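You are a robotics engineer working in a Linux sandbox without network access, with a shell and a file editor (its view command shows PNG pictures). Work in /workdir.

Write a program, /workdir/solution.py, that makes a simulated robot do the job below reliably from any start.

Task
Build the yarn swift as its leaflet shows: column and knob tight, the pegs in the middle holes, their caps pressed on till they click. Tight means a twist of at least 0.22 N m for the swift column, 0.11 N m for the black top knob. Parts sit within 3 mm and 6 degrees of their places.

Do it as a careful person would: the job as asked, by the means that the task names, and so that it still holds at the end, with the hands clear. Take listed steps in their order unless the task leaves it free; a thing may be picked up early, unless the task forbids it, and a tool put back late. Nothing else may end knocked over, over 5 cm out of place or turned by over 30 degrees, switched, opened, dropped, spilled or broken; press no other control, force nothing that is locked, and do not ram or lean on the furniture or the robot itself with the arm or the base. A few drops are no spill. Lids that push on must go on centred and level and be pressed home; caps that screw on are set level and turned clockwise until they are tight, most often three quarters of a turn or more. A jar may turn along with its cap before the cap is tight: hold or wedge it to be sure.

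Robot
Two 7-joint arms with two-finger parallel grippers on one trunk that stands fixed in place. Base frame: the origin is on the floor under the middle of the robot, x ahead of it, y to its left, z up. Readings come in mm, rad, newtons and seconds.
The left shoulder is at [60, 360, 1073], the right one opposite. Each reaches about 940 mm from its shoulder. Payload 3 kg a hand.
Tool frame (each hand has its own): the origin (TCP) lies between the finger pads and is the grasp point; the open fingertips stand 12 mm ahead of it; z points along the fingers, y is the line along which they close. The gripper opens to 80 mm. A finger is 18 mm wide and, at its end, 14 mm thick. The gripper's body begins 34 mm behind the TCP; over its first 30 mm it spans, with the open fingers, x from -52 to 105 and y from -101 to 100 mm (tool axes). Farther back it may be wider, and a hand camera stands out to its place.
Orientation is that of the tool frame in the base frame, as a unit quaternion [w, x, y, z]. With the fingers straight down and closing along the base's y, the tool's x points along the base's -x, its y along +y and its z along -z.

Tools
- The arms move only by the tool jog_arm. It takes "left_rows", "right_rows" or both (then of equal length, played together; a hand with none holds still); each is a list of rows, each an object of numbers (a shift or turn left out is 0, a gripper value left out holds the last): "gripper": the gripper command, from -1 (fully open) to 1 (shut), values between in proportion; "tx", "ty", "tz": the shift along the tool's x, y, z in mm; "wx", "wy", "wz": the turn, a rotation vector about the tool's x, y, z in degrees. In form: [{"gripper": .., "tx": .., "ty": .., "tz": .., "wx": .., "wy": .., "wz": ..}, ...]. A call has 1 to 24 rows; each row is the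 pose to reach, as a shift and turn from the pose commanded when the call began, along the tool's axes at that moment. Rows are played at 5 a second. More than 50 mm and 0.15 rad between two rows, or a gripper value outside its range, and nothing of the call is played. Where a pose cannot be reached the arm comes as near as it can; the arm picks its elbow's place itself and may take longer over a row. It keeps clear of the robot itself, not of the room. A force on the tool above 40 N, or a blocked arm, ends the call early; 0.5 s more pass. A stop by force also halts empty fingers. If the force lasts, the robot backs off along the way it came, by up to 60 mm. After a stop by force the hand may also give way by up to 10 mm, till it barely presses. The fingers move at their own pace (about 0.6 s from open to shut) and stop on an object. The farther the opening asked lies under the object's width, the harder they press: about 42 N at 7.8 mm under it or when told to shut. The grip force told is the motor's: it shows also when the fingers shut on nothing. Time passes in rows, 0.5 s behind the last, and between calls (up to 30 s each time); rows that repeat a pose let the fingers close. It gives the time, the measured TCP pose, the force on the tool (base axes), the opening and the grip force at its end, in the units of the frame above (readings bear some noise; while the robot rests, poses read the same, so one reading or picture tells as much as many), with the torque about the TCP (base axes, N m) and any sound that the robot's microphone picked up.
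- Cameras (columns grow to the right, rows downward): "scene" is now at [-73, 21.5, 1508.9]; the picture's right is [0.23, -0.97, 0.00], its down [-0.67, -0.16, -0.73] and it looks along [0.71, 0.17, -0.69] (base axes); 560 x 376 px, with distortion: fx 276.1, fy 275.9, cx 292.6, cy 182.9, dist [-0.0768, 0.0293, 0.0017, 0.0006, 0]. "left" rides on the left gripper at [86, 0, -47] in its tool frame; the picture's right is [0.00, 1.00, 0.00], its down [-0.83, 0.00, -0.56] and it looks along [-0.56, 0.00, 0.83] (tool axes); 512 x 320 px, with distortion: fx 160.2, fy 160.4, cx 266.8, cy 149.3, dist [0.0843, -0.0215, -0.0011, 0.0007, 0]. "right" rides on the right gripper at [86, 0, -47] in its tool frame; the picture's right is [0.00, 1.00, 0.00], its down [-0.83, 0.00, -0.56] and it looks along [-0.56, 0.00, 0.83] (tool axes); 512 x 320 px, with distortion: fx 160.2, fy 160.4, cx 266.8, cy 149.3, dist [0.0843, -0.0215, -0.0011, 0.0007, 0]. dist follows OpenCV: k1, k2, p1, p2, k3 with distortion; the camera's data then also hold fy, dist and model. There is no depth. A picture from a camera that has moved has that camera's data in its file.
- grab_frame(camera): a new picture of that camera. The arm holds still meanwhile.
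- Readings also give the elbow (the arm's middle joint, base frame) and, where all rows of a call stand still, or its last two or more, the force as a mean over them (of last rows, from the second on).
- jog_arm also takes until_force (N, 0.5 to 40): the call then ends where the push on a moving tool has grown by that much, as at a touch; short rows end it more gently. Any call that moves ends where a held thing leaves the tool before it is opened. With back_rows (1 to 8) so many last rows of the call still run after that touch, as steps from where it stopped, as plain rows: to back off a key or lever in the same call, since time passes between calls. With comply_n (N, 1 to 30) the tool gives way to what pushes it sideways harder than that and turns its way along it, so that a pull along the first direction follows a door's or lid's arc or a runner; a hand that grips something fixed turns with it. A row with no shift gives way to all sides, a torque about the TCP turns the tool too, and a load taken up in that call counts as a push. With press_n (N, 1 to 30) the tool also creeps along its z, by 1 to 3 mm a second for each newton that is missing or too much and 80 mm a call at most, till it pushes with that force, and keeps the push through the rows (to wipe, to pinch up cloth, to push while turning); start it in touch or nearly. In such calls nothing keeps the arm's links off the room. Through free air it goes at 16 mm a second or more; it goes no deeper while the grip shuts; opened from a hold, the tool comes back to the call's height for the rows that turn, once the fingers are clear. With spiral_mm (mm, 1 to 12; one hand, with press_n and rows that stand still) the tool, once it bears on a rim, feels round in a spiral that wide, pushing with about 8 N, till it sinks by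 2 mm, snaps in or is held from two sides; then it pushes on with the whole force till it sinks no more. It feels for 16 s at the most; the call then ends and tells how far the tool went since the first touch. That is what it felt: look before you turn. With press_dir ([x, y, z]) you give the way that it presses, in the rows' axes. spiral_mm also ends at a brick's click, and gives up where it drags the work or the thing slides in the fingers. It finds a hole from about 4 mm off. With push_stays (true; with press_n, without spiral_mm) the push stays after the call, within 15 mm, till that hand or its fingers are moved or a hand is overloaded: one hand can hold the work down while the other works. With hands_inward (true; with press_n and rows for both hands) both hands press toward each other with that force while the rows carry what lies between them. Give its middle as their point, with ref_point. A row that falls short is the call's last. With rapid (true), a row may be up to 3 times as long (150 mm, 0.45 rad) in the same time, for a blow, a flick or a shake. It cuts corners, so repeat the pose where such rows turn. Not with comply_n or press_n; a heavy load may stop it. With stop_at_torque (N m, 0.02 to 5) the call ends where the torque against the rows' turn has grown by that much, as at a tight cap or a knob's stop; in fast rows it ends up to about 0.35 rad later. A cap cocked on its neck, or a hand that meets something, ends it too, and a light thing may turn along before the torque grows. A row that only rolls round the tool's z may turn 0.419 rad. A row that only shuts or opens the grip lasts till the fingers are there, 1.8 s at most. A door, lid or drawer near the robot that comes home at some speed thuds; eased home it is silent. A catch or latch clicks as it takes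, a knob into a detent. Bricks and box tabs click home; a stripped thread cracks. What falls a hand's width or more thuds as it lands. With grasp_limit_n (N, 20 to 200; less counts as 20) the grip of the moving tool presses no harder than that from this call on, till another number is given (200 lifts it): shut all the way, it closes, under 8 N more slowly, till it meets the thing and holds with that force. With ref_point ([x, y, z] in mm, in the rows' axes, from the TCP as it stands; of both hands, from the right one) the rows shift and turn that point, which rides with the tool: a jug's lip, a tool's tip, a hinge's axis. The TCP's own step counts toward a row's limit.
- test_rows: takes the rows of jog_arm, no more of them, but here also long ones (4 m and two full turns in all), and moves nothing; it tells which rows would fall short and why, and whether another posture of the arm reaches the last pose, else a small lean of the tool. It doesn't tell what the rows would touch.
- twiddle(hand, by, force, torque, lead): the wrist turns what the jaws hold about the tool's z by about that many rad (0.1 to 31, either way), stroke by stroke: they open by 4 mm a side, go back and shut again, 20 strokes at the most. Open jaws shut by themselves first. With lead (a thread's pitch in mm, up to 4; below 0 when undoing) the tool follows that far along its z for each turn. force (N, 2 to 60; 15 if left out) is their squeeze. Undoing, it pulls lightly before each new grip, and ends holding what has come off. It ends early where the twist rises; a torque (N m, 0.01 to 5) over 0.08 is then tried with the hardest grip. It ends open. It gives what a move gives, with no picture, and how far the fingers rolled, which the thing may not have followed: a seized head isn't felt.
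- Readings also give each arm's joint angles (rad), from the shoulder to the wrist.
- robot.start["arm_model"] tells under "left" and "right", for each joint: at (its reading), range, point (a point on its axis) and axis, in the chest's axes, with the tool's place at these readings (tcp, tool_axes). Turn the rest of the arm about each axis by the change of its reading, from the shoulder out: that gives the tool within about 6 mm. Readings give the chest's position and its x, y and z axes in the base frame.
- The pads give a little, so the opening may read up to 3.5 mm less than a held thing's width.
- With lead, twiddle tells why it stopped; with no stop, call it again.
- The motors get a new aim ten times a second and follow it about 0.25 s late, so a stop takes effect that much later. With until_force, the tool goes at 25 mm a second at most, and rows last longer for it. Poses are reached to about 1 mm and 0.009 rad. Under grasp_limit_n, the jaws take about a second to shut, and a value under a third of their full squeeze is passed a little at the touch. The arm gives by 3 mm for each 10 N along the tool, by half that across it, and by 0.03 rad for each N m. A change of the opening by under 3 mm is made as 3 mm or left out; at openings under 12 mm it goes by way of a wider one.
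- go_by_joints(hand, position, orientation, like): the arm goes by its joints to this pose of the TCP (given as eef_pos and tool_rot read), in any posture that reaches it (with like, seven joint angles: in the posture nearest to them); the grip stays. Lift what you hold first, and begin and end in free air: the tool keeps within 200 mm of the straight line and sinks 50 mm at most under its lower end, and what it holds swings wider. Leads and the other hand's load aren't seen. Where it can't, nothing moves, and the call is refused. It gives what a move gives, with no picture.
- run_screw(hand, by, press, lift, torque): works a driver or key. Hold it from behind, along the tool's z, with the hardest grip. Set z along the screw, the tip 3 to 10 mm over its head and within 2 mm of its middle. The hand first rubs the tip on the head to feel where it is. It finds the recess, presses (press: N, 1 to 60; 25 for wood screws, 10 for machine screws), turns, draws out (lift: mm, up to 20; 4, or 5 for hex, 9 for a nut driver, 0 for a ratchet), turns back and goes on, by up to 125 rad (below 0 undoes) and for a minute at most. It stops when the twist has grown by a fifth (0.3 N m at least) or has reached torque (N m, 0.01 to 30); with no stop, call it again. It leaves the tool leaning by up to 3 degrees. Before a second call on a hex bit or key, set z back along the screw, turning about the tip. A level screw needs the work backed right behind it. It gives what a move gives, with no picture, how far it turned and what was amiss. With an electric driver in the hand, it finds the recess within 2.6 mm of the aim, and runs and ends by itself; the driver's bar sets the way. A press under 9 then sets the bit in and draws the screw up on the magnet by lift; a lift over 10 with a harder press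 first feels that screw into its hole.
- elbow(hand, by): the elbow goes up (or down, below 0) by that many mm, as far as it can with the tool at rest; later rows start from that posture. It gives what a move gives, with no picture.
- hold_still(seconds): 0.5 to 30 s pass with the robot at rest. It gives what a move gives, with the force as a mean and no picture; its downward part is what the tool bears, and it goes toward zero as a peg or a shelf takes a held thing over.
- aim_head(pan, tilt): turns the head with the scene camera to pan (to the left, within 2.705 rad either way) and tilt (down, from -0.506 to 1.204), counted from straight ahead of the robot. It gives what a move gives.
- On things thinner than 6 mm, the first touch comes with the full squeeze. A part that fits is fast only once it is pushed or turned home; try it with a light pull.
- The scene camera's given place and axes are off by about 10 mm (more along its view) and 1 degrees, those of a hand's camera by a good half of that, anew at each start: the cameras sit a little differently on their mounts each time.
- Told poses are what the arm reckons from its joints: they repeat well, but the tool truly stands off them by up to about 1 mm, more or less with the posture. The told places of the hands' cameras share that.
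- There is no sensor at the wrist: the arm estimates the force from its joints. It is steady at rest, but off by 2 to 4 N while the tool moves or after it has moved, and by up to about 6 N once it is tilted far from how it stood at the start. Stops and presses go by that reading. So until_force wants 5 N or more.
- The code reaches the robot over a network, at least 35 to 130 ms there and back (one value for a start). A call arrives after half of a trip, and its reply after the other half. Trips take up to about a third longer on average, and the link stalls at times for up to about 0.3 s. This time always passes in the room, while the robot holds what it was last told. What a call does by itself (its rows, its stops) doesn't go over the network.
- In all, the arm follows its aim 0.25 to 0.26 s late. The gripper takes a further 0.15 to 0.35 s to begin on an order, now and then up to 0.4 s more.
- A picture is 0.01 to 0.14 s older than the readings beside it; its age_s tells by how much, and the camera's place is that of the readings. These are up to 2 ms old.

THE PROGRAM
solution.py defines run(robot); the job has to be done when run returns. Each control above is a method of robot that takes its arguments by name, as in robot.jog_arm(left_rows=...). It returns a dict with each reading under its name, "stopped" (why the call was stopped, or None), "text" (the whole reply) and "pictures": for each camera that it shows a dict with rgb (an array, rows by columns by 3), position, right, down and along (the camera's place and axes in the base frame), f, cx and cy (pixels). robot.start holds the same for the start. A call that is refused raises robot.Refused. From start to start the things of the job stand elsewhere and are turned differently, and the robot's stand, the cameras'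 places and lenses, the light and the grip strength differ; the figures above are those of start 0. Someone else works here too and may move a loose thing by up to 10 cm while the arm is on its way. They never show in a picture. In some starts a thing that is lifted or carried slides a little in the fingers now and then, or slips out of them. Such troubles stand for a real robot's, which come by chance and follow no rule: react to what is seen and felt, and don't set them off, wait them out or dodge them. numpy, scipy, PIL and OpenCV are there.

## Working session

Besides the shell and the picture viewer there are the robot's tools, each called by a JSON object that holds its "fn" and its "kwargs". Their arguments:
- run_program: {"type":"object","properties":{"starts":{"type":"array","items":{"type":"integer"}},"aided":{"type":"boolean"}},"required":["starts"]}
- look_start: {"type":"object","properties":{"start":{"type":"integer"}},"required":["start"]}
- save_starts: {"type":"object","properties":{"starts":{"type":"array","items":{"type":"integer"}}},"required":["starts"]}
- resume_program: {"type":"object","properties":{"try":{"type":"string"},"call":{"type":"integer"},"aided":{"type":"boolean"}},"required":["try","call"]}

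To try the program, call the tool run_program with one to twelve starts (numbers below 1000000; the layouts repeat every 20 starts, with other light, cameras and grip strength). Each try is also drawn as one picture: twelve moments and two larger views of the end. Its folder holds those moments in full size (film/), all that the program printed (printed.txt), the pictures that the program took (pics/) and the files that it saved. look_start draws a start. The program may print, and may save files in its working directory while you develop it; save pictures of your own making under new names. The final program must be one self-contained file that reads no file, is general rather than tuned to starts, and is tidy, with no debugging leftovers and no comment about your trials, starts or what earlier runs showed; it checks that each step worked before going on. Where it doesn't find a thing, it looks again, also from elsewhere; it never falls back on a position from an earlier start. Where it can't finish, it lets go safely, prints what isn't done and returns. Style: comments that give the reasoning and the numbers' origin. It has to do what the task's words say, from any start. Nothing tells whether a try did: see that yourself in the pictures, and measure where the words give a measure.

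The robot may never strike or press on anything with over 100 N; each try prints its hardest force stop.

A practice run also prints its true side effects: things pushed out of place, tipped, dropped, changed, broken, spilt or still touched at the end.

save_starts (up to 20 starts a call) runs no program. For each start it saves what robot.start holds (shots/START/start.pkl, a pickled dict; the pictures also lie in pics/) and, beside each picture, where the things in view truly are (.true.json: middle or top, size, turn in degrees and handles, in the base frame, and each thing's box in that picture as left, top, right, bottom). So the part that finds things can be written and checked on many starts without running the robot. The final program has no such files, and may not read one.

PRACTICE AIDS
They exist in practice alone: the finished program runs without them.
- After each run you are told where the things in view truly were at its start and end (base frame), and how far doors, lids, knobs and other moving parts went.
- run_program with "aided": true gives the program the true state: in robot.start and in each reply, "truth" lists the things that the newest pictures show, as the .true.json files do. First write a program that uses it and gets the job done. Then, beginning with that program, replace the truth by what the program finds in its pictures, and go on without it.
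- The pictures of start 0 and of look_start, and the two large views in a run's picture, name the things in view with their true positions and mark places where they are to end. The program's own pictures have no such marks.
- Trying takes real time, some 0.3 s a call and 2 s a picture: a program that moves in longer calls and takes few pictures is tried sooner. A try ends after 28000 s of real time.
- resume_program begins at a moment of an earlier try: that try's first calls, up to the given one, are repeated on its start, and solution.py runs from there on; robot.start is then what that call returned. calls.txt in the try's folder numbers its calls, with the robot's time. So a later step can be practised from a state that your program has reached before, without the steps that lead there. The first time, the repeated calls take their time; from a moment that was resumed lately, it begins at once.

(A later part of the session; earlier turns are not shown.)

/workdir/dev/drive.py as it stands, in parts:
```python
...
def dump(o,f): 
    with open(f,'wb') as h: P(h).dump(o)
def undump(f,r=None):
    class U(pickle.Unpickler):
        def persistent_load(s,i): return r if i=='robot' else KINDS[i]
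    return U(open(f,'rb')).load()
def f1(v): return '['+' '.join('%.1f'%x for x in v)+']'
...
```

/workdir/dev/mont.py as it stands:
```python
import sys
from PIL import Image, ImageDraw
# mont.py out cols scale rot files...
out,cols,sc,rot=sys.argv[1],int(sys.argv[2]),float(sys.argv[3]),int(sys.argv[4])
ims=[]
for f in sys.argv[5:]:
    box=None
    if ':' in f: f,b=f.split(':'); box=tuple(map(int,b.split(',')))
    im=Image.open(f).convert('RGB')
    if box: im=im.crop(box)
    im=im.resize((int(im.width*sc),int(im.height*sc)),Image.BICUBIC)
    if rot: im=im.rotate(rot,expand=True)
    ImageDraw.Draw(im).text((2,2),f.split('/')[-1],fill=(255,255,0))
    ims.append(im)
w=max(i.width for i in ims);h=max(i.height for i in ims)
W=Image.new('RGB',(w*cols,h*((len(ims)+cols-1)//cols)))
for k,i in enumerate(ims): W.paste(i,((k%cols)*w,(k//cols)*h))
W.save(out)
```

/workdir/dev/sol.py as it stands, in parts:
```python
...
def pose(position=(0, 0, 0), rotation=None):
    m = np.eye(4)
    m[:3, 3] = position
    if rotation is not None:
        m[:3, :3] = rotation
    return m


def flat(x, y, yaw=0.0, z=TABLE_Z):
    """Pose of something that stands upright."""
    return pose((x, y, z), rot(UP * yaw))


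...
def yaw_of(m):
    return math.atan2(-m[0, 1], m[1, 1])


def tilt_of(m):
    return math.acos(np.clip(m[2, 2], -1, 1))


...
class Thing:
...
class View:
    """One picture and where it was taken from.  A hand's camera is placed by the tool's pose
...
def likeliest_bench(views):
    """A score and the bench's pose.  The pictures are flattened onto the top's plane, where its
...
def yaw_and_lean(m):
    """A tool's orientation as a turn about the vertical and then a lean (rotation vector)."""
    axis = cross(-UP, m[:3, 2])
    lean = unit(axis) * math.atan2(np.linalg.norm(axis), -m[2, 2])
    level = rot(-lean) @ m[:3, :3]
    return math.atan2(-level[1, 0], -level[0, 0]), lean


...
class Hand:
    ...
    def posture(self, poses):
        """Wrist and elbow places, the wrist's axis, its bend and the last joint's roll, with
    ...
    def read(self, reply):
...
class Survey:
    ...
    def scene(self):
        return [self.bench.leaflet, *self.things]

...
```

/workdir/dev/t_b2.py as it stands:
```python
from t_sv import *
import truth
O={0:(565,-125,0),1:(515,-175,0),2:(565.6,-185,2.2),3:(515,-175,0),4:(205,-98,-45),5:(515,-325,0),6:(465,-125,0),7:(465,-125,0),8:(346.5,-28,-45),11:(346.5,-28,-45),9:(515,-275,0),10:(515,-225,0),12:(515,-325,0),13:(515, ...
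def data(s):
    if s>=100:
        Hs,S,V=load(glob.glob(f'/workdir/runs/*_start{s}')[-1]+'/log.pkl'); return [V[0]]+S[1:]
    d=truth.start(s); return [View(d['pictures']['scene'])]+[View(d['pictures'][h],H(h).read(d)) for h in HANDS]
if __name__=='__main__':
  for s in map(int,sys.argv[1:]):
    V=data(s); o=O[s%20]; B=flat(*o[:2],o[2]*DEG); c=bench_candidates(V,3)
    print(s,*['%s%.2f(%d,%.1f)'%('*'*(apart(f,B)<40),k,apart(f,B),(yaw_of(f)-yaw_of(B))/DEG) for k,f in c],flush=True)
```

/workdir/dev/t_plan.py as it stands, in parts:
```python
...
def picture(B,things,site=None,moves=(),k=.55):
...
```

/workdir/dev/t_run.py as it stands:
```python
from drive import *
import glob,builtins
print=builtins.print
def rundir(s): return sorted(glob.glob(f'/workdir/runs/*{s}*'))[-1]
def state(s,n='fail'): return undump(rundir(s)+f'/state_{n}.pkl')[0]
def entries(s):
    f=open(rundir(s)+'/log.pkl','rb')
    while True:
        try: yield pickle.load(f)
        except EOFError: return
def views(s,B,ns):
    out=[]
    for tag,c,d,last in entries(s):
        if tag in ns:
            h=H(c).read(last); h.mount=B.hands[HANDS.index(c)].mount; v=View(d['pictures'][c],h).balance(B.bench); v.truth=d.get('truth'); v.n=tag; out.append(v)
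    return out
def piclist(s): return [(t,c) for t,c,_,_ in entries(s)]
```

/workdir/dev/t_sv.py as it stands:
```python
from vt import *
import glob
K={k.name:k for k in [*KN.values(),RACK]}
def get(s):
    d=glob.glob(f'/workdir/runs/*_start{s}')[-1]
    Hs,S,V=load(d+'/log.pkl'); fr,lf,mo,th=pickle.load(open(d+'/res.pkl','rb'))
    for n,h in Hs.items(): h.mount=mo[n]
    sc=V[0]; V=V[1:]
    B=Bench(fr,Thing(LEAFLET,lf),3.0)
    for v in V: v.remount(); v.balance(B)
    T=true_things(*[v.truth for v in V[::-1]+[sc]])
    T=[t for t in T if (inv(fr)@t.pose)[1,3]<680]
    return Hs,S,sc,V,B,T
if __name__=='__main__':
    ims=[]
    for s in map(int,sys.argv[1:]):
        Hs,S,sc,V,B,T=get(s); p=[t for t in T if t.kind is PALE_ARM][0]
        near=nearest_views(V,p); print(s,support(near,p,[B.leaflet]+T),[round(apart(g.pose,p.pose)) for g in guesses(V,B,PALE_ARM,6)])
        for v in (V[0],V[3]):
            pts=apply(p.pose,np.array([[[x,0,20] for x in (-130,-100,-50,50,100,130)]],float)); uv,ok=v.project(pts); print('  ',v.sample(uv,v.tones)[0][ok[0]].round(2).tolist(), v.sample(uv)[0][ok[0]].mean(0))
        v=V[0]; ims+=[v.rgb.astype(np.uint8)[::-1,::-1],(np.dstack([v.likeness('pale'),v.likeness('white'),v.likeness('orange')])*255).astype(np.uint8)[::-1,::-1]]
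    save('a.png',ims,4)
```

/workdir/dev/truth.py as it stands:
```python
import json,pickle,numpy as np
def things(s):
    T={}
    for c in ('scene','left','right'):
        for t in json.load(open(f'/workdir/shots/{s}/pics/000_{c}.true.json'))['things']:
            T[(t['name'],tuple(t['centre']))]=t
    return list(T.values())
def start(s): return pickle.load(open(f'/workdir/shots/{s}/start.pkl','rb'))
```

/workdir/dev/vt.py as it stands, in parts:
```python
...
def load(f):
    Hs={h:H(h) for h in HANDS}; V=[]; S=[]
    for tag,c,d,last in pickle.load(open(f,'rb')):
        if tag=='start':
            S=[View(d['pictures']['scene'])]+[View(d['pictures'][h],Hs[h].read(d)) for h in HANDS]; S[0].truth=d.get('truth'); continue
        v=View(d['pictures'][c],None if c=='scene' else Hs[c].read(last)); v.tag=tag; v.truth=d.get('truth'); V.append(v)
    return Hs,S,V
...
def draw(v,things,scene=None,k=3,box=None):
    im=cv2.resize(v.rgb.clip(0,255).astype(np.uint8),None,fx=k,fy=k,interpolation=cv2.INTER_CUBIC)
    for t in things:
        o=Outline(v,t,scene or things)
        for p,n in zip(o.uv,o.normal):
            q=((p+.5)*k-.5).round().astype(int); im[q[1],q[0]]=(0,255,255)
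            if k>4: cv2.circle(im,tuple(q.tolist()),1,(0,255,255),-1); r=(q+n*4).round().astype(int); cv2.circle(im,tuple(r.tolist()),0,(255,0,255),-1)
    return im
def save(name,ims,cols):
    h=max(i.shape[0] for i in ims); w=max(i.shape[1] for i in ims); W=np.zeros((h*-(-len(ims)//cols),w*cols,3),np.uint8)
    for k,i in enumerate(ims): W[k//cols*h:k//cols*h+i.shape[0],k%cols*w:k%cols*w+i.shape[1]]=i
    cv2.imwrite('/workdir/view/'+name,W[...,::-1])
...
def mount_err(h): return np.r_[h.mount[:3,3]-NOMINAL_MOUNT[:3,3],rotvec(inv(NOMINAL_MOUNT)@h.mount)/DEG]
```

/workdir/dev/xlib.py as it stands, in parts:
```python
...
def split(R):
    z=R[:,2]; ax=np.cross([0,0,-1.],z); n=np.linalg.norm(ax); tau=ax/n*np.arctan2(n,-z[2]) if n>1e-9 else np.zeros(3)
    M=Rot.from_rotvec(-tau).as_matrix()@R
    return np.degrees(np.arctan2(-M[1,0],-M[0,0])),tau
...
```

```bash
cd /workdir; cut -c1-200 runs/043_start200/out.txt | grep -v "^right"; for s in 195 197 202; do echo == $s; grep -vE "^ +(refit|load|swift|glide|aim|feel)" runs/040_start$s/out.txt | cut -c1-160 | head -32; done
```

```text
l drag cross foot t0 189,179>49,429
   refit cross d[0.3 1.9 0.0] y0.1 0.75*0.77/81
   refit cross d[-0.1 2.3 0.0] y0.2 0.70*0.87/107
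opening 35.6 33.9
err 0.6 [547.6 287.0 769.3] yaw -47 35.6 [-1.8 0.6 -1.0]
    T cross foot [625.0, 202.0, 756.0] -48.0 0 [745.0, 767.0]
    T cross foot [624.0, 201.0, 755.0] -48.0 1 [742.0, 768.0]
    T cross foot [624.0, 201.0, 755.0] -48.0 1 [742.0, 768.0]
== 195
prepared cpu 120 17 things; site [150.0 300.0 30.0]
#37 t=68 r carry column t8 315,148>250,69
#54 t=121 l carry white ring t0 125,389>150,410
#73 t=148 l drag dark arm t0 178,599>190,570
#84 t=166 r carry black knob t8 271,241>190,29
#91 TROUBLE Trouble("the black knob doesn't show where it should be") @ ['make', 'carry', 'take', 'grasp', 'refit']
Trouble: the black knob doesn't show where it should be.
   #117 seek black knob -> ('black d[-0.7 -0.9 0.0]', '[342.9 253.7 12.5]', '', False, '0.68*0.59/183')
   #117 stock; missing [] | tilted: []
#117 t=229 r carry black knob t23 342,253>210,29
#123 t=246 r carry black knob t23 345,255>210,29
#139 t=266 l mount studded foot t0 194,312>150,299
#158 t=297 r carry column t0 250,69>50,329
#177 t=329 r drag cross foot t0 151,172>170,229
#189 t=348 l mount cross foot t0 170,229>151,300
#211 t=384 finish cross foot
#218 t=393 l mount column t0 50,329>151,300
#240 t=426 finish column
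     pressed True [-9.5 3.8 27.3] z 67.7 
     mean twist 0.296 gf 34
     mean twist -0.093 gf 0
The column takes a twist of 0.39 N m.
#346 t=552 l mount white ring t0 149,410>155,298
#369 t=582 l mount pale arm t0 174,502>155,298
#392 t=614 l mount dark arm t0 189,570>154,298
     !#403 stopped in row 3: the held thing left the tool; the commanded pose is now the  ['stopped in row 3: the held t'] z 117 op 0.0
#403 TROUBLE Trouble('the left hand was stopped: stopped in row 3: the held thing left the tool; ') @ ['make', 'mount', 'insert', 'line_up', 'go', 'move']
Trouble: the left hand was stopped: stopped in row 3: the held thing left the tool; .
   #430 seek dark arm -> False
   #457 seek dark arm -> ('dark  d[5.6 -0.7 0.0] y-0.2 t0/90', '[201.5 525.0 10.0]', '', False, '0.30*0.61/734')
   #457 stock; missing [] | tilted: [('dark swift arm', [711.0, 251.0, 758.0], 90)]
#457 t=731 l mount dark arm t0 201,525>155,298
== 197
prepared cpu 67 17 things; site [210.0 360.0 30.0]
#36 t=66 l carry column t8 307,268>289,330
#53 t=121 l drag cross foot t0 230,177>229,210
#65 t=142 l carry brass washer t0 78,338>50,370
#84 t=168 r carry black knob t37 392,66>50,50
#91 TROUBLE Trouble("the black knob doesn't show where it should be") @ ['make', 'carry', 'take', 'grasp', 'refit']
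Trouble: the black knob doesn't show where it should be.
   #116 seek black knob -> ('black d[-402.3 539.9 -6.2] t51/0', '[42.1 606.0 1.6]', 'fallen', False, '0.44*0.63/99')
   #116 stock; missing [] | tilted: []
#116 t=230 r carry green cap t8 329,44>130,50
#134 t=261 l carry green cap t0 256,453>50,470
#152 t=286 l mount studded foot t0 192,372>210,360
#170 t=314 l mount cross foot t0 230,210>208,359
#190 t=340 finish cross foot
#197 t=350 l mount column t0 289,330>209,359
#219 t=381 finish column
     pressed True [-8.8 2.8 28.0] z 68.8 
     mean twist 0.313 gf 38
     mean twist -0.055 gf 0
The column takes a twist of 0.37 N m.
#324 t=506 l mount white ring t0 102,440>212,358
#349 t=544 l mount pale arm t0 199,524>212,357
#371 TROUBLE Trouble('no hand can get the dark arm to its seat') @ ['next_move']
Trouble: no hand can get the dark arm to its seat.
   #386 stock; missing [] | tilted: []
#386 t=595 l lift column t0 211,358>210,329
#397 t=627 l carry green cap t18 52,217>30,190
#412 TROUBLE Trouble('no hand can get the dark arm to its seat') @ ['next_move']
Trouble: no hand can get the dark arm to its seat.
   #428 stock; missing [] | tilted: []
#428 t=672 l lift column t0 209,331>210,289
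#439 TROUBLE Trouble('no hand can get the dark arm to its seat') @ ['next_move']
== 202
prepared cpu 196 17 things; site [150.0 420.0 60.0]
#34 t=63 l carry cross foot t0 138,285>130,270
#41 t=106 l carry cross foot t0 136,293>130,270
#57 t=125 l carry column t23 309,241>50,370
#73 t=146 r carry brass washer t0 70,309>30,190
#91 t=173 l drag studded foot t0 266,433>230,430
#104 t=197 r carry black knob t47 344,70>90,50
#124 t=231 r carry green cap t13 289,35>30,90
#140 t=254 l carry green cap t8 210,177>190,190
#157 t=278 l mount studded foot t0 229,431>150,420
#173 t=301 l mount cross foot t0 127,270>150,421
#190 TROUBLE Trouble('the left hand fell short by 6 mm') @ ['make', 'mount', 'insert', 'feel_in', 'move']
Trouble: the left hand fell short by 6 mm.
   #213 stock; missing [] | tilted: []
#213 t=361 l mount cross foot t0 127,269>150,421
#231 TROUBLE Trouble('the left hand fell short by 6 mm') @ ['make', 'mount', 'insert', 'feel_in', 'move']
Trouble: the left hand fell short by 6 mm.
   #254 stock; missing [] | tilted: []
#254 t=427 l carry white ring t0 100,511>250,450
#270 t=460 l carry column t0 50,370>130,210
#288 TROUBLE Trouble('no hand can get the cross foot to its seat') @ ['next_move']
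Trouble: no hand can get the cross foot to its seat.
   #304 stock; missing [] | tilted: []
#304 t=522 l drag cross foot t0 127,269>170,290
#316 t=549 l mount cross foot t0 169,290>150,422
#333 TROUBLE Trouble('the left hand fell short by 6 mm') @ ['make', 'mount', 'insert', 'feel_in', 'move']
Trouble: the left hand fell short by 6 mm.
   #358 stock; missing [] | tilted: []
#358 t=612 l mount cross foot t0 168,290>150,421
#377 TROUBLE Trouble('the left hand fell short by 6 mm') @ ['make', 'mount', 'insert', 'feel_in', 'move']
Trouble: the left hand fell short by 6 mm.
   #400 stock; missing [] | tilted: []
```

```bash
cd /workdir; ls runs/043_start200/pics runs/043_start200/film runs/042_start200/pics; python3 dev/mont.py view/b.png 2 1.3 0 $(ls runs/043_start200/pics/*left.png | tail -3| head -2)  $(ls runs/042_start200/pics/*left.png | tail -2)
```

```text
runs/042_start200/pics:
082_left.json
082_left.png
086_left.json
086_left.png
089_left.json
089_left.png
093_left.json
093_left.png
096_left.json
096_left.png

runs/043_start200/film:
00_157s.png
01_157s.png
02_166s.png
03_166s.png
04_166s.png
05_166s.png
06_176s.png
07_176s.png
08_176s.png
09_176s.png
10_176s.png
11_176s.png

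runs/043_start200/pics:
082_left.json
082_left.png
086_left.json
086_left.png
089_left.json
089_left.png
093_left.json
093_left.png
095_left.json
095_left.png
098_left.json
098_left.png
```

View /workdir/view/b.png

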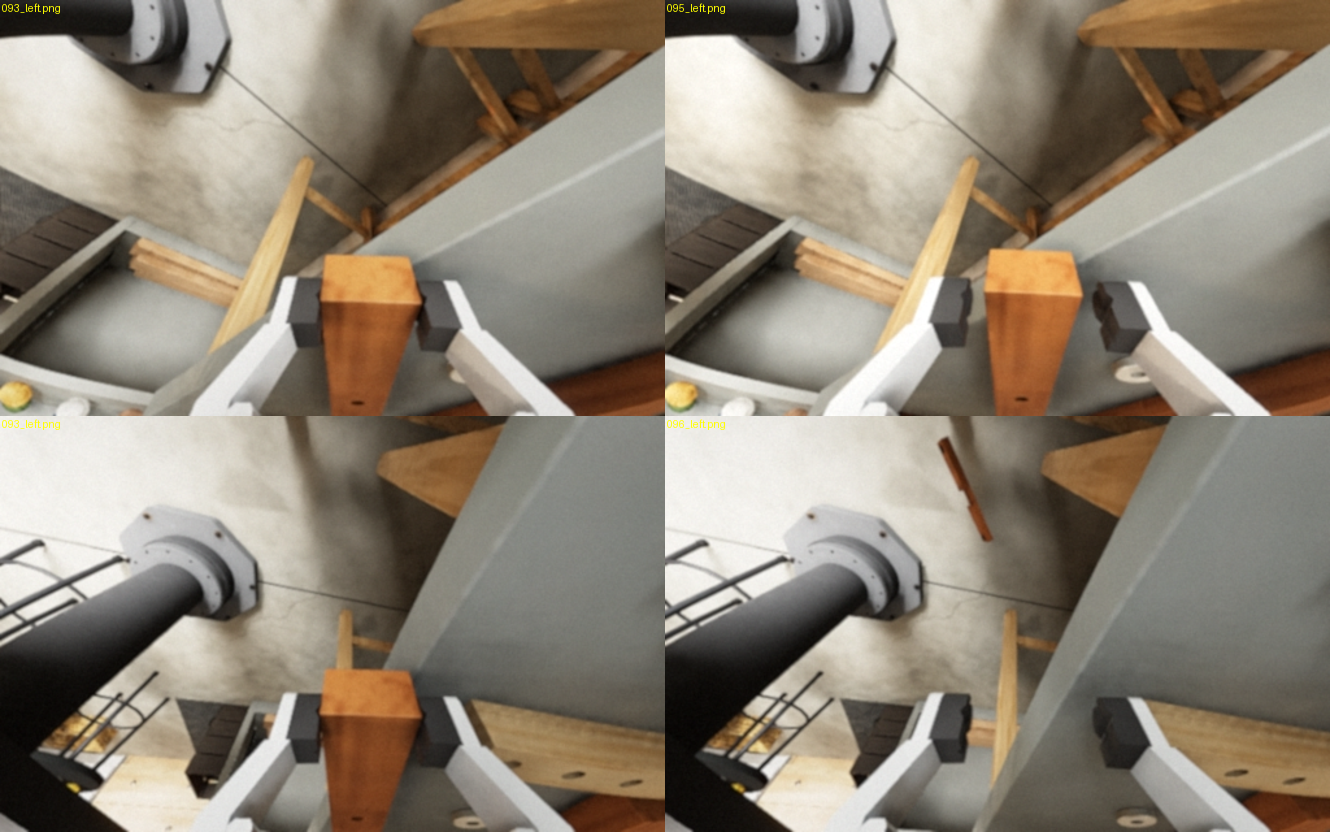

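```bash
cd /workdir/dev; export OMP_NUM_THREADS=1; grep -n "^O" -A3 t_b2.py | cut -c1-400; cat > t_bf.py <<'E'
from t_run import *
from t_b2 import O
import re
for d in sorted(glob.glob('/workdir/runs/0[34]*_start*')):
    fs=sorted(glob.glob(d+'/state_*.pkl'),key=lambda f:int(re.findall(r'\d+',f)[-1]))
    if len(fs)<3: continue
    try: B=undump(fs[1])[0]
    except Exception as e: continue
    s=int(d.split('start')[-1]); o=O[s%20]; fr=flat(*o[:2],o[2]*DEG)
    if B.bench is None: continue
    e=inv(fr)@B.bench.frame; l=inv(fr)@B.bench.leaflet.pose
    print(d[-12:],s%20,f1([*e[:2,3],yaw_of(e)/DEG]),'leaf',f1([*l[:2,3],yaw_of(l)/DEG,tilt_of(l)/DEG]),[f1(mount_err(h)) for h in B.hands] if s==200 else '',fs[1].split('_')[-1])
E
python3 t_bf.py
```

```text
3:O={0:(565,-125,0),1:(515,-175,0),2:(565.6,-185,2.2),3:(515,-175,0),4:(205,-98,-45),5:(515,-325,0),6:(465,-125,0),7:(465,-125,0),8:(346.5,-28,-45),11:(346.5,-28,-45),9:(515,-275,0),10:(515,-225,0),12:(515,-325,0),13:(515,-275,0),15:(515,-275,0),16:(515,-275,0),14:(515,-175,0),17:(515,-175,0),18:(515,-225,0),19:(415,-125,0)}
4-def data(s):
5-    if s>=100:
6-        Hs,S,V=load(glob.glob(f'/workdir/runs/*_start{s}')[-1]+'/log.pkl'); return [V[0]]+S[1:]
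030_start154 14 [-0.0 -0.2 -0.0] leaf [372.3 350.6 -0.2 12.8]  fail.pkl
035_start160 0 [0.9 -0.6 0.0] leaf [371.8 350.3 -0.3 14.0]  51.pkl
035_start161 1 [0.1 -0.1 0.1] leaf [371.7 350.1 -0.1 12.8]  52.pkl
035_start163 3 [-1.7 0.6 -0.1] leaf [372.5 350.4 -0.1 12.8]  53.pkl
035_start164 4 [-0.5 -0.1 -0.1] leaf [371.9 349.3 -0.2 12.4]  51.pkl
035_start165 5 [2.4 3.5 0.0] leaf [377.8 365.6 -0.2 13.3]  51.pkl
035_start166 6 [-0.5 -0.3 -0.0] leaf [371.5 350.2 -0.0 13.5]  52.pkl
035_start167 7 [-0.7 -0.1 -0.1] leaf [371.4 350.4 -0.1 13.0]  56.pkl
035_start169 9 [-0.8 -0.1 0.0] leaf [370.7 350.4 -0.1 13.1]  55.pkl
035_start170 10 [0.1 -0.2 -0.0] leaf [372.5 350.3 -0.2 13.6]  55.pkl
035_start173 13 [-0.4 -0.6 -0.1] leaf [370.7 349.3 -0.1 13.4]  62.pkl
036_start162 2 [0.6 3.1 -0.3] leaf [371.7 354.0 0.1 9.5]  50.pkl
036_start168 8 [0.9 0.1 0.2] leaf [371.0 351.0 -0.0 13.5]  37.pkl
036_start171 11 [0.3 -0.5 0.2] leaf [371.8 350.6 -0.0 12.7]  41.pkl
036_start172 12 [-0.4 -0.6 0.0] leaf [370.9 349.7 0.0 13.6]  37.pkl
036_start174 14 [-0.6 0.1 -0.1] leaf [370.9 350.5 -0.1 12.9]  36.pkl
036_start175 15 [-1.0 0.9 -0.1] leaf [381.5 347.6 -0.1 11.4]  37.pkl
036_start176 16 [-0.2 -0.3 -0.1] leaf [368.2 350.9 0.4 12.7]  36.pkl
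036_start177 17 [0.2 0.5 0.0] leaf [380.5 366.0 -0.1 12.0]  37.pkl
036_start178 18 [-0.9 0.1 -0.0] leaf [370.3 350.4 -0.1 13.3]  36.pkl
036_start179 19 [0.6 0.6 0.0] leaf [372.0 350.4 -0.1 12.9]  35.pkl
038_start162 2 [-0.4 4.3 -0.6] leaf [371.7 352.6 -0.1 12.3]  51.pkl
038_start168 8 [0.1 -0.2 0.0] leaf [371.7 349.9 -0.1 13.6]  37.pkl
038_start171 11 [-1.0 0.5 -0.1] leaf [371.8 350.5 -0.2 12.8]  41.pkl
038_start172 12 [-1.1 -0.3 -0.1] leaf [370.7 349.5 -0.0 13.1]  37.pkl
038_start174 14 [-1.1 0.4 -0.1] leaf [369.9 350.2 0.1 13.2]  36.pkl
038_start175 15 [0.3 0.4 -0.0] leaf [381.7 348.9 -0.1 11.5]  37.pkl
038_start176 16 [0.0 -0.8 -0.0] leaf [370.1 350.5 -0.0 13.2]  36.pkl
038_start177 17 [-0.1 0.1 0.0] leaf [379.9 365.8 -0.0 12.2]  36.pkl
038_start178 18 [-0.4 -0.5 0.0] leaf [371.0 350.3 -0.0 13.1]  36.pkl
038_start179 19 [1.0 0.5 0.1] leaf [371.5 350.7 -0.1 13.4]  35.pkl
039_start180 0 [-0.1 -0.5 0.0] leaf [370.9 350.2 -0.2 13.4]  51.pkl
039_start181 1 [-0.6 0.2 0.0] leaf [371.4 350.4 0.1 12.9]  51.pkl
039_start182 2 [0.6 3.5 -0.4] leaf [372.1 351.5 0.0 14.5]  46.pkl
039_start183 3 [-0.8 -1.1 -0.2] leaf [372.4 348.7 -0.2 12.6]  47.pkl
039_start184 4 [0.6 -0.5 0.0] leaf [371.7 349.8 0.1 13.3]  52.pkl
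039_start185 5 [1.1 0.4 0.0] leaf [380.4 365.1 -0.3 13.2]  49.pkl
039_start186 6 [-0.2 -0.4 0.0] leaf [372.5 350.3 -0.1 12.6]  51.pkl
039_start187 7 [-0.6 0.6 -0.0] leaf [371.6 350.4 -0.0 13.3]  48.pkl
039_start188 8 [-0.3 -0.6 0.0] leaf [371.7 350.5 -0.2 12.6]  52.pkl
039_start189 9 [-0.8 0.0 -0.1] leaf [371.6 350.1 0.0 13.7]  48.pkl
039_start190 10 [-0.6 -0.1 -0.0] leaf [371.7 349.8 -0.1 12.9]  48.pkl
039_start191 11 [61.2 -0.5 0.0] leaf [440.6 353.8 0.6 7.2]  52.pkl
040_start192 12 [-0.2 -0.1 -0.0] leaf [371.1 350.0 0.0 13.3]  37.pkl
040_start193 13 [-0.9 -0.2 -0.1] leaf [371.8 349.1 -0.1 13.1]  36.pkl
040_start194 14 [0.2 -0.4 -0.0] leaf [372.1 350.1 -0.2 13.1]  35.pkl
040_start195 15 [0.6 0.1 0.1] leaf [381.2 348.8 0.0 5.7]  37.pkl
040_start196 16 [-0.9 0.2 -0.1] leaf [372.1 350.1 -0.1 12.4]  36.pkl
040_start197 17 [-0.4 0.0 -0.1] leaf [380.1 365.1 -0.1 11.6]  36.pkl
040_start198 18 [0.4 -0.4 0.0] leaf [372.6 350.2 -0.2 12.4]  36.pkl
040_start199 19 [-1.1 0.7 -0.1] leaf [372.3 349.6 -0.3 12.5]  35.pkl
040_start200 0 [-47.0 0.8 -0.0] leaf [319.4 356.1 -1.1 23.1] ['[-6.1 -7.7 10.2 -0.8 -0.6 -0.9]', '[-4.3 -2.4 14.0 -0.0 0.0 0.1]'] 55.pkl
040_start201 1 [0.6 -0.5 -0.1] leaf [371.6 349.6 -0.1 12.7]  35.pkl
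040_start202 2 [1.5 2.7 -0.2] leaf [369.8 351.0 0.2 13.9]  34.pkl
040_start203 3 [-0.2 -0.2 -0.0] leaf [370.8 350.3 -0.0 13.4]  40.pkl
```

```bash
cd /workdir/dev; export OMP_NUM_THREADS=1; du -sh ../runs; df -h /workdir | tail -1; ls ../shots | wc -l; cat t_b2.py | cut -c1-250; cat > mk_sv.py <<'E'
# extracts the survey part of each run's log into dev/sv/
from t_run import *
import re,os
os.makedirs('sv',exist_ok=True)
for d in sorted(glob.glob('/workdir/runs/0[34]*_start*')):
    fs=sorted(glob.glob(d+'/state_*.pkl'),key=lambda f:int(re.findall(r'\d+',f)[-1])); name=d.split('/')[-1]
    if len(fs)<3 or os.path.exists(f'sv/{name}.pkl') or not fs[0].endswith('_0.pkl'): continue
    n=int(re.findall(r'\d+',fs[1])[-1]); L=[]
    for e in entries(name):
        if e[0]>n: break
        L.append(e)
    st={}
    for c in ('left','right','scene'):
        import json
        p=json.load(open(f'{d}/pics/000_{c}.json')); p['rgb']=cv2.imread(f'{d}/pics/000_{c}.png')[...,::-1].copy(); st[c]=p
    pickle.dump((st,L),open(f'sv/{name}.pkl','wb')); print(name,[(e[0],e[1][0]) for e in L][:3],len(L))
E
python3 mk_sv.py | tail -5; cat ../runs/040_start200/pics/000_left.json; ls sv | wc -l
```

```text
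15G	../runs
/dev/vda        252G   17G   65G  21% /
40
from t_sv import *
import truth
O={0:(565,-125,0),1:(515,-175,0),2:(565.6,-185,2.2),3:(515,-175,0),4:(205,-98,-45),5:(515,-325,0),6:(465,-125,0),7:(465,-125,0),8:(346.5,-28,-45),11:(346.5,-28,-45),9:(515,-275,0),10:(515,-225,0),12:(515,-325,0),13:(515,-275,0),15:(515,-275,0),16:(51
def data(s):
    if s>=100:
        Hs,S,V=load(glob.glob(f'/workdir/runs/*_start{s}')[-1]+'/log.pkl'); return [V[0]]+S[1:]
    d=truth.start(s); return [View(d['pictures']['scene'])]+[View(d['pictures'][h],H(h).read(d)) for h in HANDS]
if __name__=='__main__':
  for s in map(int,sys.argv[1:]):
    V=data(s); o=O[s%20]; B=flat(*o[:2],o[2]*DEG); c=bench_candidates(V,3)
    print(s,*['%s%.2f(%d,%.1f)'%('*'*(apart(f,B)<40),k,apart(f,B),(yaw_of(f)-yaw_of(B))/DEG) for k,f in c],flush=True)
040_start199 [(3, 's'), (5, 'l'), (7, 'l')] 15
040_start200 [(3, 's'), (5, 's'), (7, 'l')] 22
040_start201 [(3, 's'), (5, 'l'), (7, 'l')] 15
040_start202 [(3, 's'), (5, 'l'), (7, 'l')] 15
040_start203 [(3, 's'), (5, 's'), (7, 's')] 17
{"position": [376.9, 245.3, 1045.0], "right": [-0.0013, 1.0, 0.0013], "down": [0.8287, 0.0004, 0.5597], "along": [0.5597, 0.0017, -0.8287], "f": 160.2, "cx": 266.8, "cy": 149.3, "fy": 160.4, "dist": [0.0843, -0.0215, -0.0011, 0.0007, 0], "model": "radial", "age_s": 0.036}44
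```

```bash
cd /workdir/dev; export OMP_NUM_THREADS=1; cat > t_s2.py <<'E'
from t_run import *
from t_b2 import O
def data(name):
    st,L=pickle.load(open(f'/workdir/dev/sv/{name}.pkl','rb')); V0=[]
    for c in HANDS:
        h=H(c); h.pose=View(st[c]).camera@inv(NOMINAL_MOUNT); h.opening=80; V0.append(View(st[c],h))
    S=[View(d['pictures'][c]) for t,c,d,l in L if c=='scene']
    Hs={c:H(c) for c in HANDS}; V={c:[] for c in HANDS}
    for t,c,d,l in L:
        if c!='scene': v=View(d['pictures'][c],Hs[c].read(l)); v.truth=d.get('truth'); V[c].append(v)
    o=O[int(name.split('start')[-1])%20]
    return V0,S,Hs,V,flat(*o[:2],o[2]*DEG)
NAMES=sorted(f[3:-4] for f in glob.glob('sv/*.pkl'))
def err(fr,f): e=inv(fr)@f; return f1([*e[:2,3],yaw_of(e)/DEG])
if __name__=='__main__':
    for name in NAMES[int(sys.argv[1])::2]:
        V0,S,Hs,V,fr=data(name); out=[]
        for k in range(len(S)):
            sc,f=likeliest_bench(V0+S[:k+1]); out.append('%.2f %s'%(sc,err(fr,f)))
        print(name,*out,[len(V[c]) for c in HANDS],flush=True)
E
python3 t_s2.py 0 > o0.txt & python3 t_s2.py 1 > o1.txt; wait; sort o0.txt o1.txt
```

```text
036_start162 4.24 [-18.0 4.4 -1.7] [11, 9]
036_start168 3.68 [3.6 8.1 -1.0] [7, 7]
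036_start171 2.93 [8.1 -75.9 0.5] 2.82 [-2.9 -76.8 -1.0] 2.77 [-17.4 -16.1 0.5] [7, 7]
036_start172 3.90 [8.6 8.4 0.5] [7, 7]
036_start174 3.59 [12.4 -1.5 0.5] [7, 7]
036_start175 3.63 [18.4 -11.5 0.5] [7, 7]
036_start176 3.68 [-6.4 8.3 -1.0] [7, 7]
036_start177 3.56 [5.1 -1.9 -1.0] [7, 7]
036_start178 3.46 [-10.7 -1.6 -1.0] [7, 7]
036_start179 3.63 [2.0 -2.5 0.5] [7, 7]
038_start162 4.25 [-18.0 4.4 -1.7] [11, 9]
038_start168 3.68 [3.6 8.1 -1.0] [7, 7]
038_start171 2.93 [-1.4 8.2 -1.0] 2.82 [-2.9 -76.8 -1.0] 2.78 [-17.4 -16.1 0.5] [7, 7]
038_start172 3.89 [8.6 8.4 0.5] [7, 7]
038_start174 3.59 [12.4 -1.5 0.5] [7, 7]
038_start175 3.62 [18.4 -11.5 0.5] [7, 7]
038_start176 3.68 [-6.4 8.3 -1.0] [7, 7]
038_start177 3.57 [5.1 -1.9 -1.0] [7, 7]
038_start178 3.46 [-10.7 -1.6 -1.0] [7, 7]
038_start179 3.64 [2.0 -2.5 0.5] [7, 7]
039_start180 3.85 [2.1 -16.2 0.5] [10, 7]
039_start181 4.19 [-2.6 -1.6 0.5] [10, 7]
039_start182 4.17 [-0.7 5.1 -0.2] [7, 10]
039_start183 3.70 [2.4 -1.6 0.5] [7, 10]
039_start184 3.76 [1.7 13.6 -1.0] [10, 7]
039_start185 3.14 [-2.4 3.2 -1.0] [7, 10]
039_start186 3.32 [-8.8 9.2 -1.0] [10, 7]
039_start187 4.01 [7.0 -2.0 0.5] [7, 10]
039_start188 4.25 [2.4 -0.9 0.5] [10, 7]
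039_start189 3.60 [3.6 8.1 -1.0] [7, 10]
039_start190 3.56 [-10.8 -6.6 -1.0] [7, 10]
039_start191 2.72 [53.4 -2.7 -1.0] 3.05 [53.5 2.3 -1.0] [10, 7]
040_start192 3.87 [-1.3 -1.6 0.5] [7, 7]
040_start193 4.53 [3.3 -1.6 0.5] [7, 7]
040_start194 3.76 [7.4 -1.6 0.5] [7, 7]
040_start195 3.19 [-6.4 8.3 -1.0] [7, 7]
040_start196 3.55 [-11.6 -1.6 -1.0] [7, 7]
040_start197 3.85 [5.2 3.1 -1.0] [7, 7]
040_start198 4.09 [-2.2 -1.6 0.5] [7, 7]
040_start199 3.21 [1.9 2.5 0.5] [7, 7]
040_start200 2.78 [1.2 7.3 -1.0] 3.05 [-43.1 3.4 0.5] [11, 9]
040_start201 3.92 [-2.5 -16.6 0.5] [7, 7]
040_start202 3.92 [-12.9 9.2 -1.7] [7, 7]
040_start203 2.68 [5.3 8.1 -1.0] 2.95 [-17.4 -26.8 0.5] 3.02 [-22.4 -21.8 0.5] [7, 7]
```

```bash
cd /workdir/dev; export OMP_NUM_THREADS=1; cat > t_s3.py <<'E'
from t_s2 import *
for name in [n for n in NAMES if not n.startswith('036')][int(sys.argv[1])::2]:
    V0,S,Hs,V,fr=data(name); out=[]; t0=time.time()
    for vs in (V['left'][:2],V['left'][:2]+V0+S[:1],V['left'][:7]):
        sc,f=likeliest_bench(vs); out.append('%.2f %s'%(sc,err(fr,f)))
    print(name,*out,'%.0fs'%(time.time()-t0),flush=True)
E
python3 t_s3.py 0 > o0.txt & python3 t_s3.py 1 > o1.txt; wait; sort o0.txt o1.txt
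```

```text
038_start162 3.70 [-12.9 9.2 -1.7] 4.14 [-17.8 9.3 -1.7] 3.43 [-12.9 9.2 -1.7] 8s
038_start168 3.54 [12.4 -0.8 0.5] 3.80 [12.4 -0.8 0.5] 3.38 [12.5 -10.8 0.5] 7s
038_start171 3.72 [-1.5 3.2 -1.0] 3.34 [-1.5 3.2 -1.0] 3.74 [7.4 4.1 0.5] 8s
038_start172 3.84 [3.6 8.4 0.5] 4.04 [3.6 8.4 0.5] 3.49 [8.6 8.4 0.5] 7s
038_start174 3.95 [12.4 -1.5 0.5] 3.86 [0.2 3.2 -1.0] 3.76 [12.4 -1.5 0.5] 8s
038_start175 3.81 [13.3 -1.5 0.5] 3.77 [13.3 -6.5 0.5] 3.54 [13.3 -1.5 0.5] 8s
038_start176 3.52 [13.3 -1.5 0.5] 3.60 [13.2 3.5 0.5] 3.43 [13.2 3.5 0.5] 7s
038_start177 3.18 [10.3 8.0 -1.0] 3.46 [10.3 8.0 -1.0] 2.88 [14.7 -27.1 -1.0] 7s
038_start178 4.17 [-5.7 -1.7 -1.0] 3.91 [-5.7 -1.7 -1.0] 4.11 [-5.6 3.3 -1.0] 6s
038_start179 4.11 [-3.8 10.0 -1.0] 3.93 [1.9 2.5 0.5] 4.11 [6.9 2.6 0.5] 7s
039_start180 3.28 [-20.3 -8.4 -2.5] 3.72 [-4.2 -12.6 -1.0] 3.12 [-22.9 -68.4 -2.5] 6s
039_start181 3.74 [-2.5 -6.6 0.5] 4.20 [-2.6 -1.6 0.5] 3.61 [-9.9 -1.6 -1.0] 7s
039_start182 3.54 [-3.0 3.9 -1.7] 4.00 [-2.9 8.9 -1.7] 3.50 [-3.0 3.9 -1.7] 8s
039_start183 4.03 [2.4 3.4 0.5] 3.98 [2.4 -1.6 0.5] 4.10 [7.4 3.4 0.5] 7s
039_start184 4.12 [-3.6 -1.3 -1.0] 3.97 [-3.6 -1.3 -1.0] 4.23 [-3.5 3.7 -1.0] 7s
039_start185 3.28 [8.7 3.4 0.5] 3.34 [8.7 3.4 0.5] 3.01 [13.7 3.5 0.5] 7s
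039_start186 3.78 [-3.7 14.1 -1.0] 3.49 [-3.7 14.1 -1.0] 3.43 [6.9 8.0 0.5] 8s
039_start187 3.78 [7.1 -12.0 0.5] 4.03 [7.0 -7.0 0.5] 3.40 [7.0 -7.0 0.5] 8s
039_start188 4.05 [7.4 4.1 0.5] 4.28 [7.4 4.1 0.5] 4.02 [7.4 4.1 0.5] 7s
039_start189 3.87 [-1.7 -6.6 0.5] 3.64 [-1.7 -1.6 0.5] 3.62 [-6.5 3.3 -1.0] 8s
039_start190 3.73 [-0.6 8.2 -1.0] 3.46 [-5.6 3.3 -1.0] 3.70 [7.8 -1.6 0.5] 8s
039_start191 3.63 [-11.4 8.4 -1.0] 3.16 [-11.4 8.4 -1.0] 3.07 [2.4 -0.9 0.5] 8s
040_start192 3.49 [-12.5 -1.6 -1.0] 3.89 [-7.5 -1.7 -1.0] 3.28 [-7.5 -1.7 -1.0] 7s
040_start193 4.00 [3.3 -1.6 0.5] 4.51 [3.3 -1.6 0.5] 3.87 [8.2 3.4 0.5] 8s
040_start194 3.96 [7.4 -1.6 0.5] 4.15 [7.4 -1.6 0.5] 3.88 [7.4 -1.6 0.5] 8s
040_start195 3.39 [13.6 7.9 -1.0] 3.05 [13.6 7.9 -1.0] 3.16 [13.6 7.9 -1.0] 7s
040_start196 4.28 [-6.5 3.3 -1.0] 3.99 [-11.5 3.4 -1.0] 4.33 [-6.5 3.3 -1.0] 8s
040_start197 3.57 [17.4 -1.5 0.5] 3.87 [5.2 3.1 -1.0] 3.61 [10.3 8.0 -1.0] 7s
040_start198 3.56 [-2.1 -6.6 0.5] 4.07 [-2.1 -6.6 0.5] 3.37 [-10.7 -1.6 -1.0] 7s
040_start199 4.10 [-4.0 0.0 -1.0] 3.60 [2.0 -2.5 0.5] 4.12 [-3.9 5.0 -1.0] 7s
040_start200 3.39 [-8.6 22.5 -1.0] 2.92 [-3.6 17.4 -1.0] 3.15 [1.8 13.8 0.5] 7s
040_start201 3.89 [7.3 13.4 0.5] 3.66 [2.3 13.4 0.5] 3.50 [7.3 13.4 0.5] 7s
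040_start202 3.66 [-0.7 5.1 -0.2] 3.91 [-0.7 5.1 -0.2] 3.45 [-0.7 5.1 -0.2] 8s
040_start203 3.53 [5.5 18.1 -1.0] 3.26 [5.4 13.1 -1.0] 3.37 [17.3 8.5 0.5] 8s
```

```bash
cd /workdir; grep -A14 "^#173 " runs/040_start202/out.txt | cut -c1-200; grep -A14 "^#316 " runs/040_start202/out.txt | cut -c1-200; cd dev; cat > t_x.py <<'E'
from t_run import *
from t_plan import picture
B=undump(rundir('040_start202')+'/trouble_190.pkl')[0]; h=B.hands[0]; F=inv(B.bench.frame)
print(h.pose[:3,3],h.aim[:3,3],h.force,yaw_and_lean(h.pose),yaw_and_lean(h.aim),h.posture(h.pose),h.elbow)
im=picture(B.bench,B.things+[Thing(h.load.kind,h.pose@h.load.pose)],B.swift.site,[],k=.7); cv2.imwrite('/workdir/view/a.png',im[...,::-1])
for tag,c,d,last in entries('040_start202'):
    if 183<tag<196: print(tag,last['left_eef_pos'],last['left_joint angles'],last['left_ft_force'])
E
python3 t_x.py; sed -n 185,194p ../runs/040_start202/calls.txt; ls ../runs/040_start202/pics | grep -E "^2[0-6].*png" | tr '\n' ' '
```

```text
#173 t=301 l mount cross foot t0 127,270>150,421
   refit cross d[-78.1 -11.5 0.0] y0.0 0.47*0.67/78
   refit cross d[-77.8 -11.6 0.0] y0.1 0.45*0.63/118
   load cross d[-78.3 -11.6 -0.0] y0.0 in hand [0.6 0.3 25.2] 0.34*0.47/119
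   load cross d[-69.1 37.9 0.4] y0.0 in hand [0.5 0.4 25.2] 0.36*0.57/112
   swift studd d[0.7 0.7 0.4] y-0.2 0.68*0.81/104 
   load cross d[-69.5 37.6 0.0] y0.0 in hand [0.5 0.4 25.2] 0.35*0.53/112
   swift studd d[0.6 0.8 0.6] y-0.1 0.67*0.84/185 
   aim error (tool xy) [-79.3 0.4] tilts 0 0 seat tilt 0.0
#190 TROUBLE Trouble('the left hand fell short by 6 mm') @ ['make', 'mount', 'insert', 'feel_in', 'move']
Trouble: the left hand fell short by 6 mm.
     glide z 78.1 lag -18.0 F[0.0 -1.5 -1.7] op 35.2 
   load cross d[-77.3 -11.7 17.1] y-1.1 t1/5 in hand [1.0 0.4 25.2] 0.17*0.40/117
     glide z 26.5 lag 1.0 F[-0.8 -0.6 1.4] op 35.2 
   #213 stock; missing [] | tilted: []
#316 t=549 l mount cross foot t0 169,290>150,422
   refit cross d[-73.4 -33.9 0.0] y0.1 0.48*0.64/78
   refit cross d[-73.0 -34.0 0.0] y0.1 0.55*0.64/118
   load cross d[-72.1 -33.1 0.0] y-0.1 in hand [1.2 0.1 25.1] 0.52*0.49/116
   load cross d[71.3 -37.7 1.1] y-0.2 in hand [0.3 0.3 25.0] 0.56*0.69/112
   swift studd d[0.2 0.3 0.3] y-0.0 0.73*0.83/103 
   load cross d[71.5 -37.2 1.2] y-0.2 in hand [0.3 0.3 25.0] 0.55*0.64/112
   swift studd d[0.1 0.4 0.4] y0.0 0.73*0.88/185 
   aim error (tool xy) [80.6 0.0] tilts 0 0 seat tilt 0.0
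#333 TROUBLE Trouble('the left hand fell short by 6 mm') @ ['make', 'mount', 'insert', 'feel_in', 'move']
Trouble: the left hand fell short by 6 mm.
     glide z 76.5 lag -19.9 F[0.8 0.9 -0.5] op 35.2 
   load cross d[-72.5 -35.1 0.6] y-0.2 t1/1 in hand [0.8 0.4 24.9] 0.48*0.65/121
     glide z 25.1 lag -0.1 F[1.6 -1.7 -0.2] op 35.2 
   #358 stock; missing [] | tilted: []
[705.3 243.6 801.1] [705.3 243.6 801.1] [-3.3 -3.1 30.7] (-0.49286712051490583, array([-0.01, -0.01,  0.  ])) (-0.49286712051490583, array([-0.01, -0.01,  0.  ])) Posture(wrist=array([ 617.21,  259.92, 1007.42]), elbow=array([ 322.45,  312.86, 1261.59]), wrist_axis=array([ 0.17,  0.99, -0.  ]), slack=np.float64(149.49088838773287), bend=array(0.65), roll=np.float64(0.46463189700112384)) [ 326.1  328.1 1260. ]
185 [726.1, 288.3, 827.6] [0.035, 0.686, 0.08, 1.73, -0.079, 0.724, -0.326] [1.2, 0.6, -0.6]
187 [702.7, 244.0, 808.2] [0.098, 0.682, 0.086, 1.798, -0.091, 0.66, -0.25] [0.6, -1.4, 0.6]
194 [687.6, 92.1, 794.3] [0.382, 0.782, 0.023, 1.651, -0.021, 0.705, 0.574] [1.2, -1.5, 0.4]
185 318.7 s grab_frame
186 321.3 s jog_arm
187 321.3 s grab_frame
188 322.8 s jog_arm
189 324.2 s jog_arm
190 325.5 s jog_arm
191 327.3 s jog_arm
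192 328.5 s jog_arm
193 331.2 s jog_arm
194 331.3 s grab_frame
201_left.png 204_left.png 206_left.png 209_left.png 214_left.png 216_left.png 223_left.png 228_left.png 231_left.png 233_left.png 235_left.png 239_right.png 242_right.png 244_right.png 249_left.png 251_left.png 254_left.png 258_left.png 260_left.png 268_left.png 
```

```bash
cd /workdir; head -14 runs/040_start202/out.txt | cut -c1-200; cd dev; cat > t_x.py <<'E'
from t_run import *
from t_plan import picture
B=state('040_start202',34); F=inv(B.bench.frame)
seen=None
for tag,c,d,last in entries('040_start202'):
    T=[(t['centre'],t['yaw']) for t in d.get('truth',[]) if 'cross' in t['name']]
    if T and T!=seen and tag<60: print(tag,c,T); seen=T
ims=[picture(B.bench,B.things,B.swift.site,[],k=.7)]
V=views('040_start202',B,[n for n,c in piclist('040_start202') if c!='scene' and n<45])
print([v.n for v in V])
cf=[t for t in B.things if t.kind is CROSS_FOOT]; print(cf[0].place)
ims+=[draw(v,cf,B.scene(),k=1) for v in V if v.n in (7,10,12,38,40)]
save('a.png',ims,3)
E
python3 t_x.py
```

```text
prepared cpu 196 17 things; site [150.0 420.0 60.0]
#34 t=63 l carry cross foot t0 138,285>130,270
   refit cross d[-0.0 0.3 0.0] y0.7 0.81*0.92/78
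   refit cross d[-8.3 -79.7 0.0] y0.2 0.39*0.56/123
#41 t=106 l carry cross foot t0 136,293>130,270
   refit cross d[-8.6 -81.8 0.0] y0.4 0.43*0.66/78
   refit cross d[-8.1 -78.5 0.0] y0.3 0.39*0.60/124
   load cross d[-7.5 -77.6 -0.1] y0.4 in hand [-0.9 0.2 12.5] 0.27*0.26/108
   load cross d[-77.9 -12.2 -0.5] y0.6 in hand [-0.7 0.2 12.5] 0.27*0.33/106
     glide z 12.5 lag -0.3 F[0.3 -0.8 -0.7] op 35.6 
   refit cross d[-79.8 -11.9 0.0] y0.1 0.46*0.61/120
#57 t=125 l carry column t23 309,241>50,370
   refit colum d[-0.1 0.7 0.0] 0.71*0.71/132
   refit colum d[0.1 0.8 0.0] 0.72*0.69/150
3 scene [([695.0, 108.0, 756.0], -97.0)]
41 left [([701.0, 196.0, 756.0], -96.0)]
44 left [([701.0, 200.0, 756.0], -96.0)]
49 left [([700.0, 200.0, 756.0], -96.0)]
53 left [([765.0, 104.0, 781.0], -171.0)]
57 left [([765.0, 104.0, 756.0], -171.0)]
[5, 7, 9, 11, 13, 15, 17, 22, 24, 26, 28, 30, 32, 34, 39, 41, 44]
[694.92 108.34 745.  ]
```

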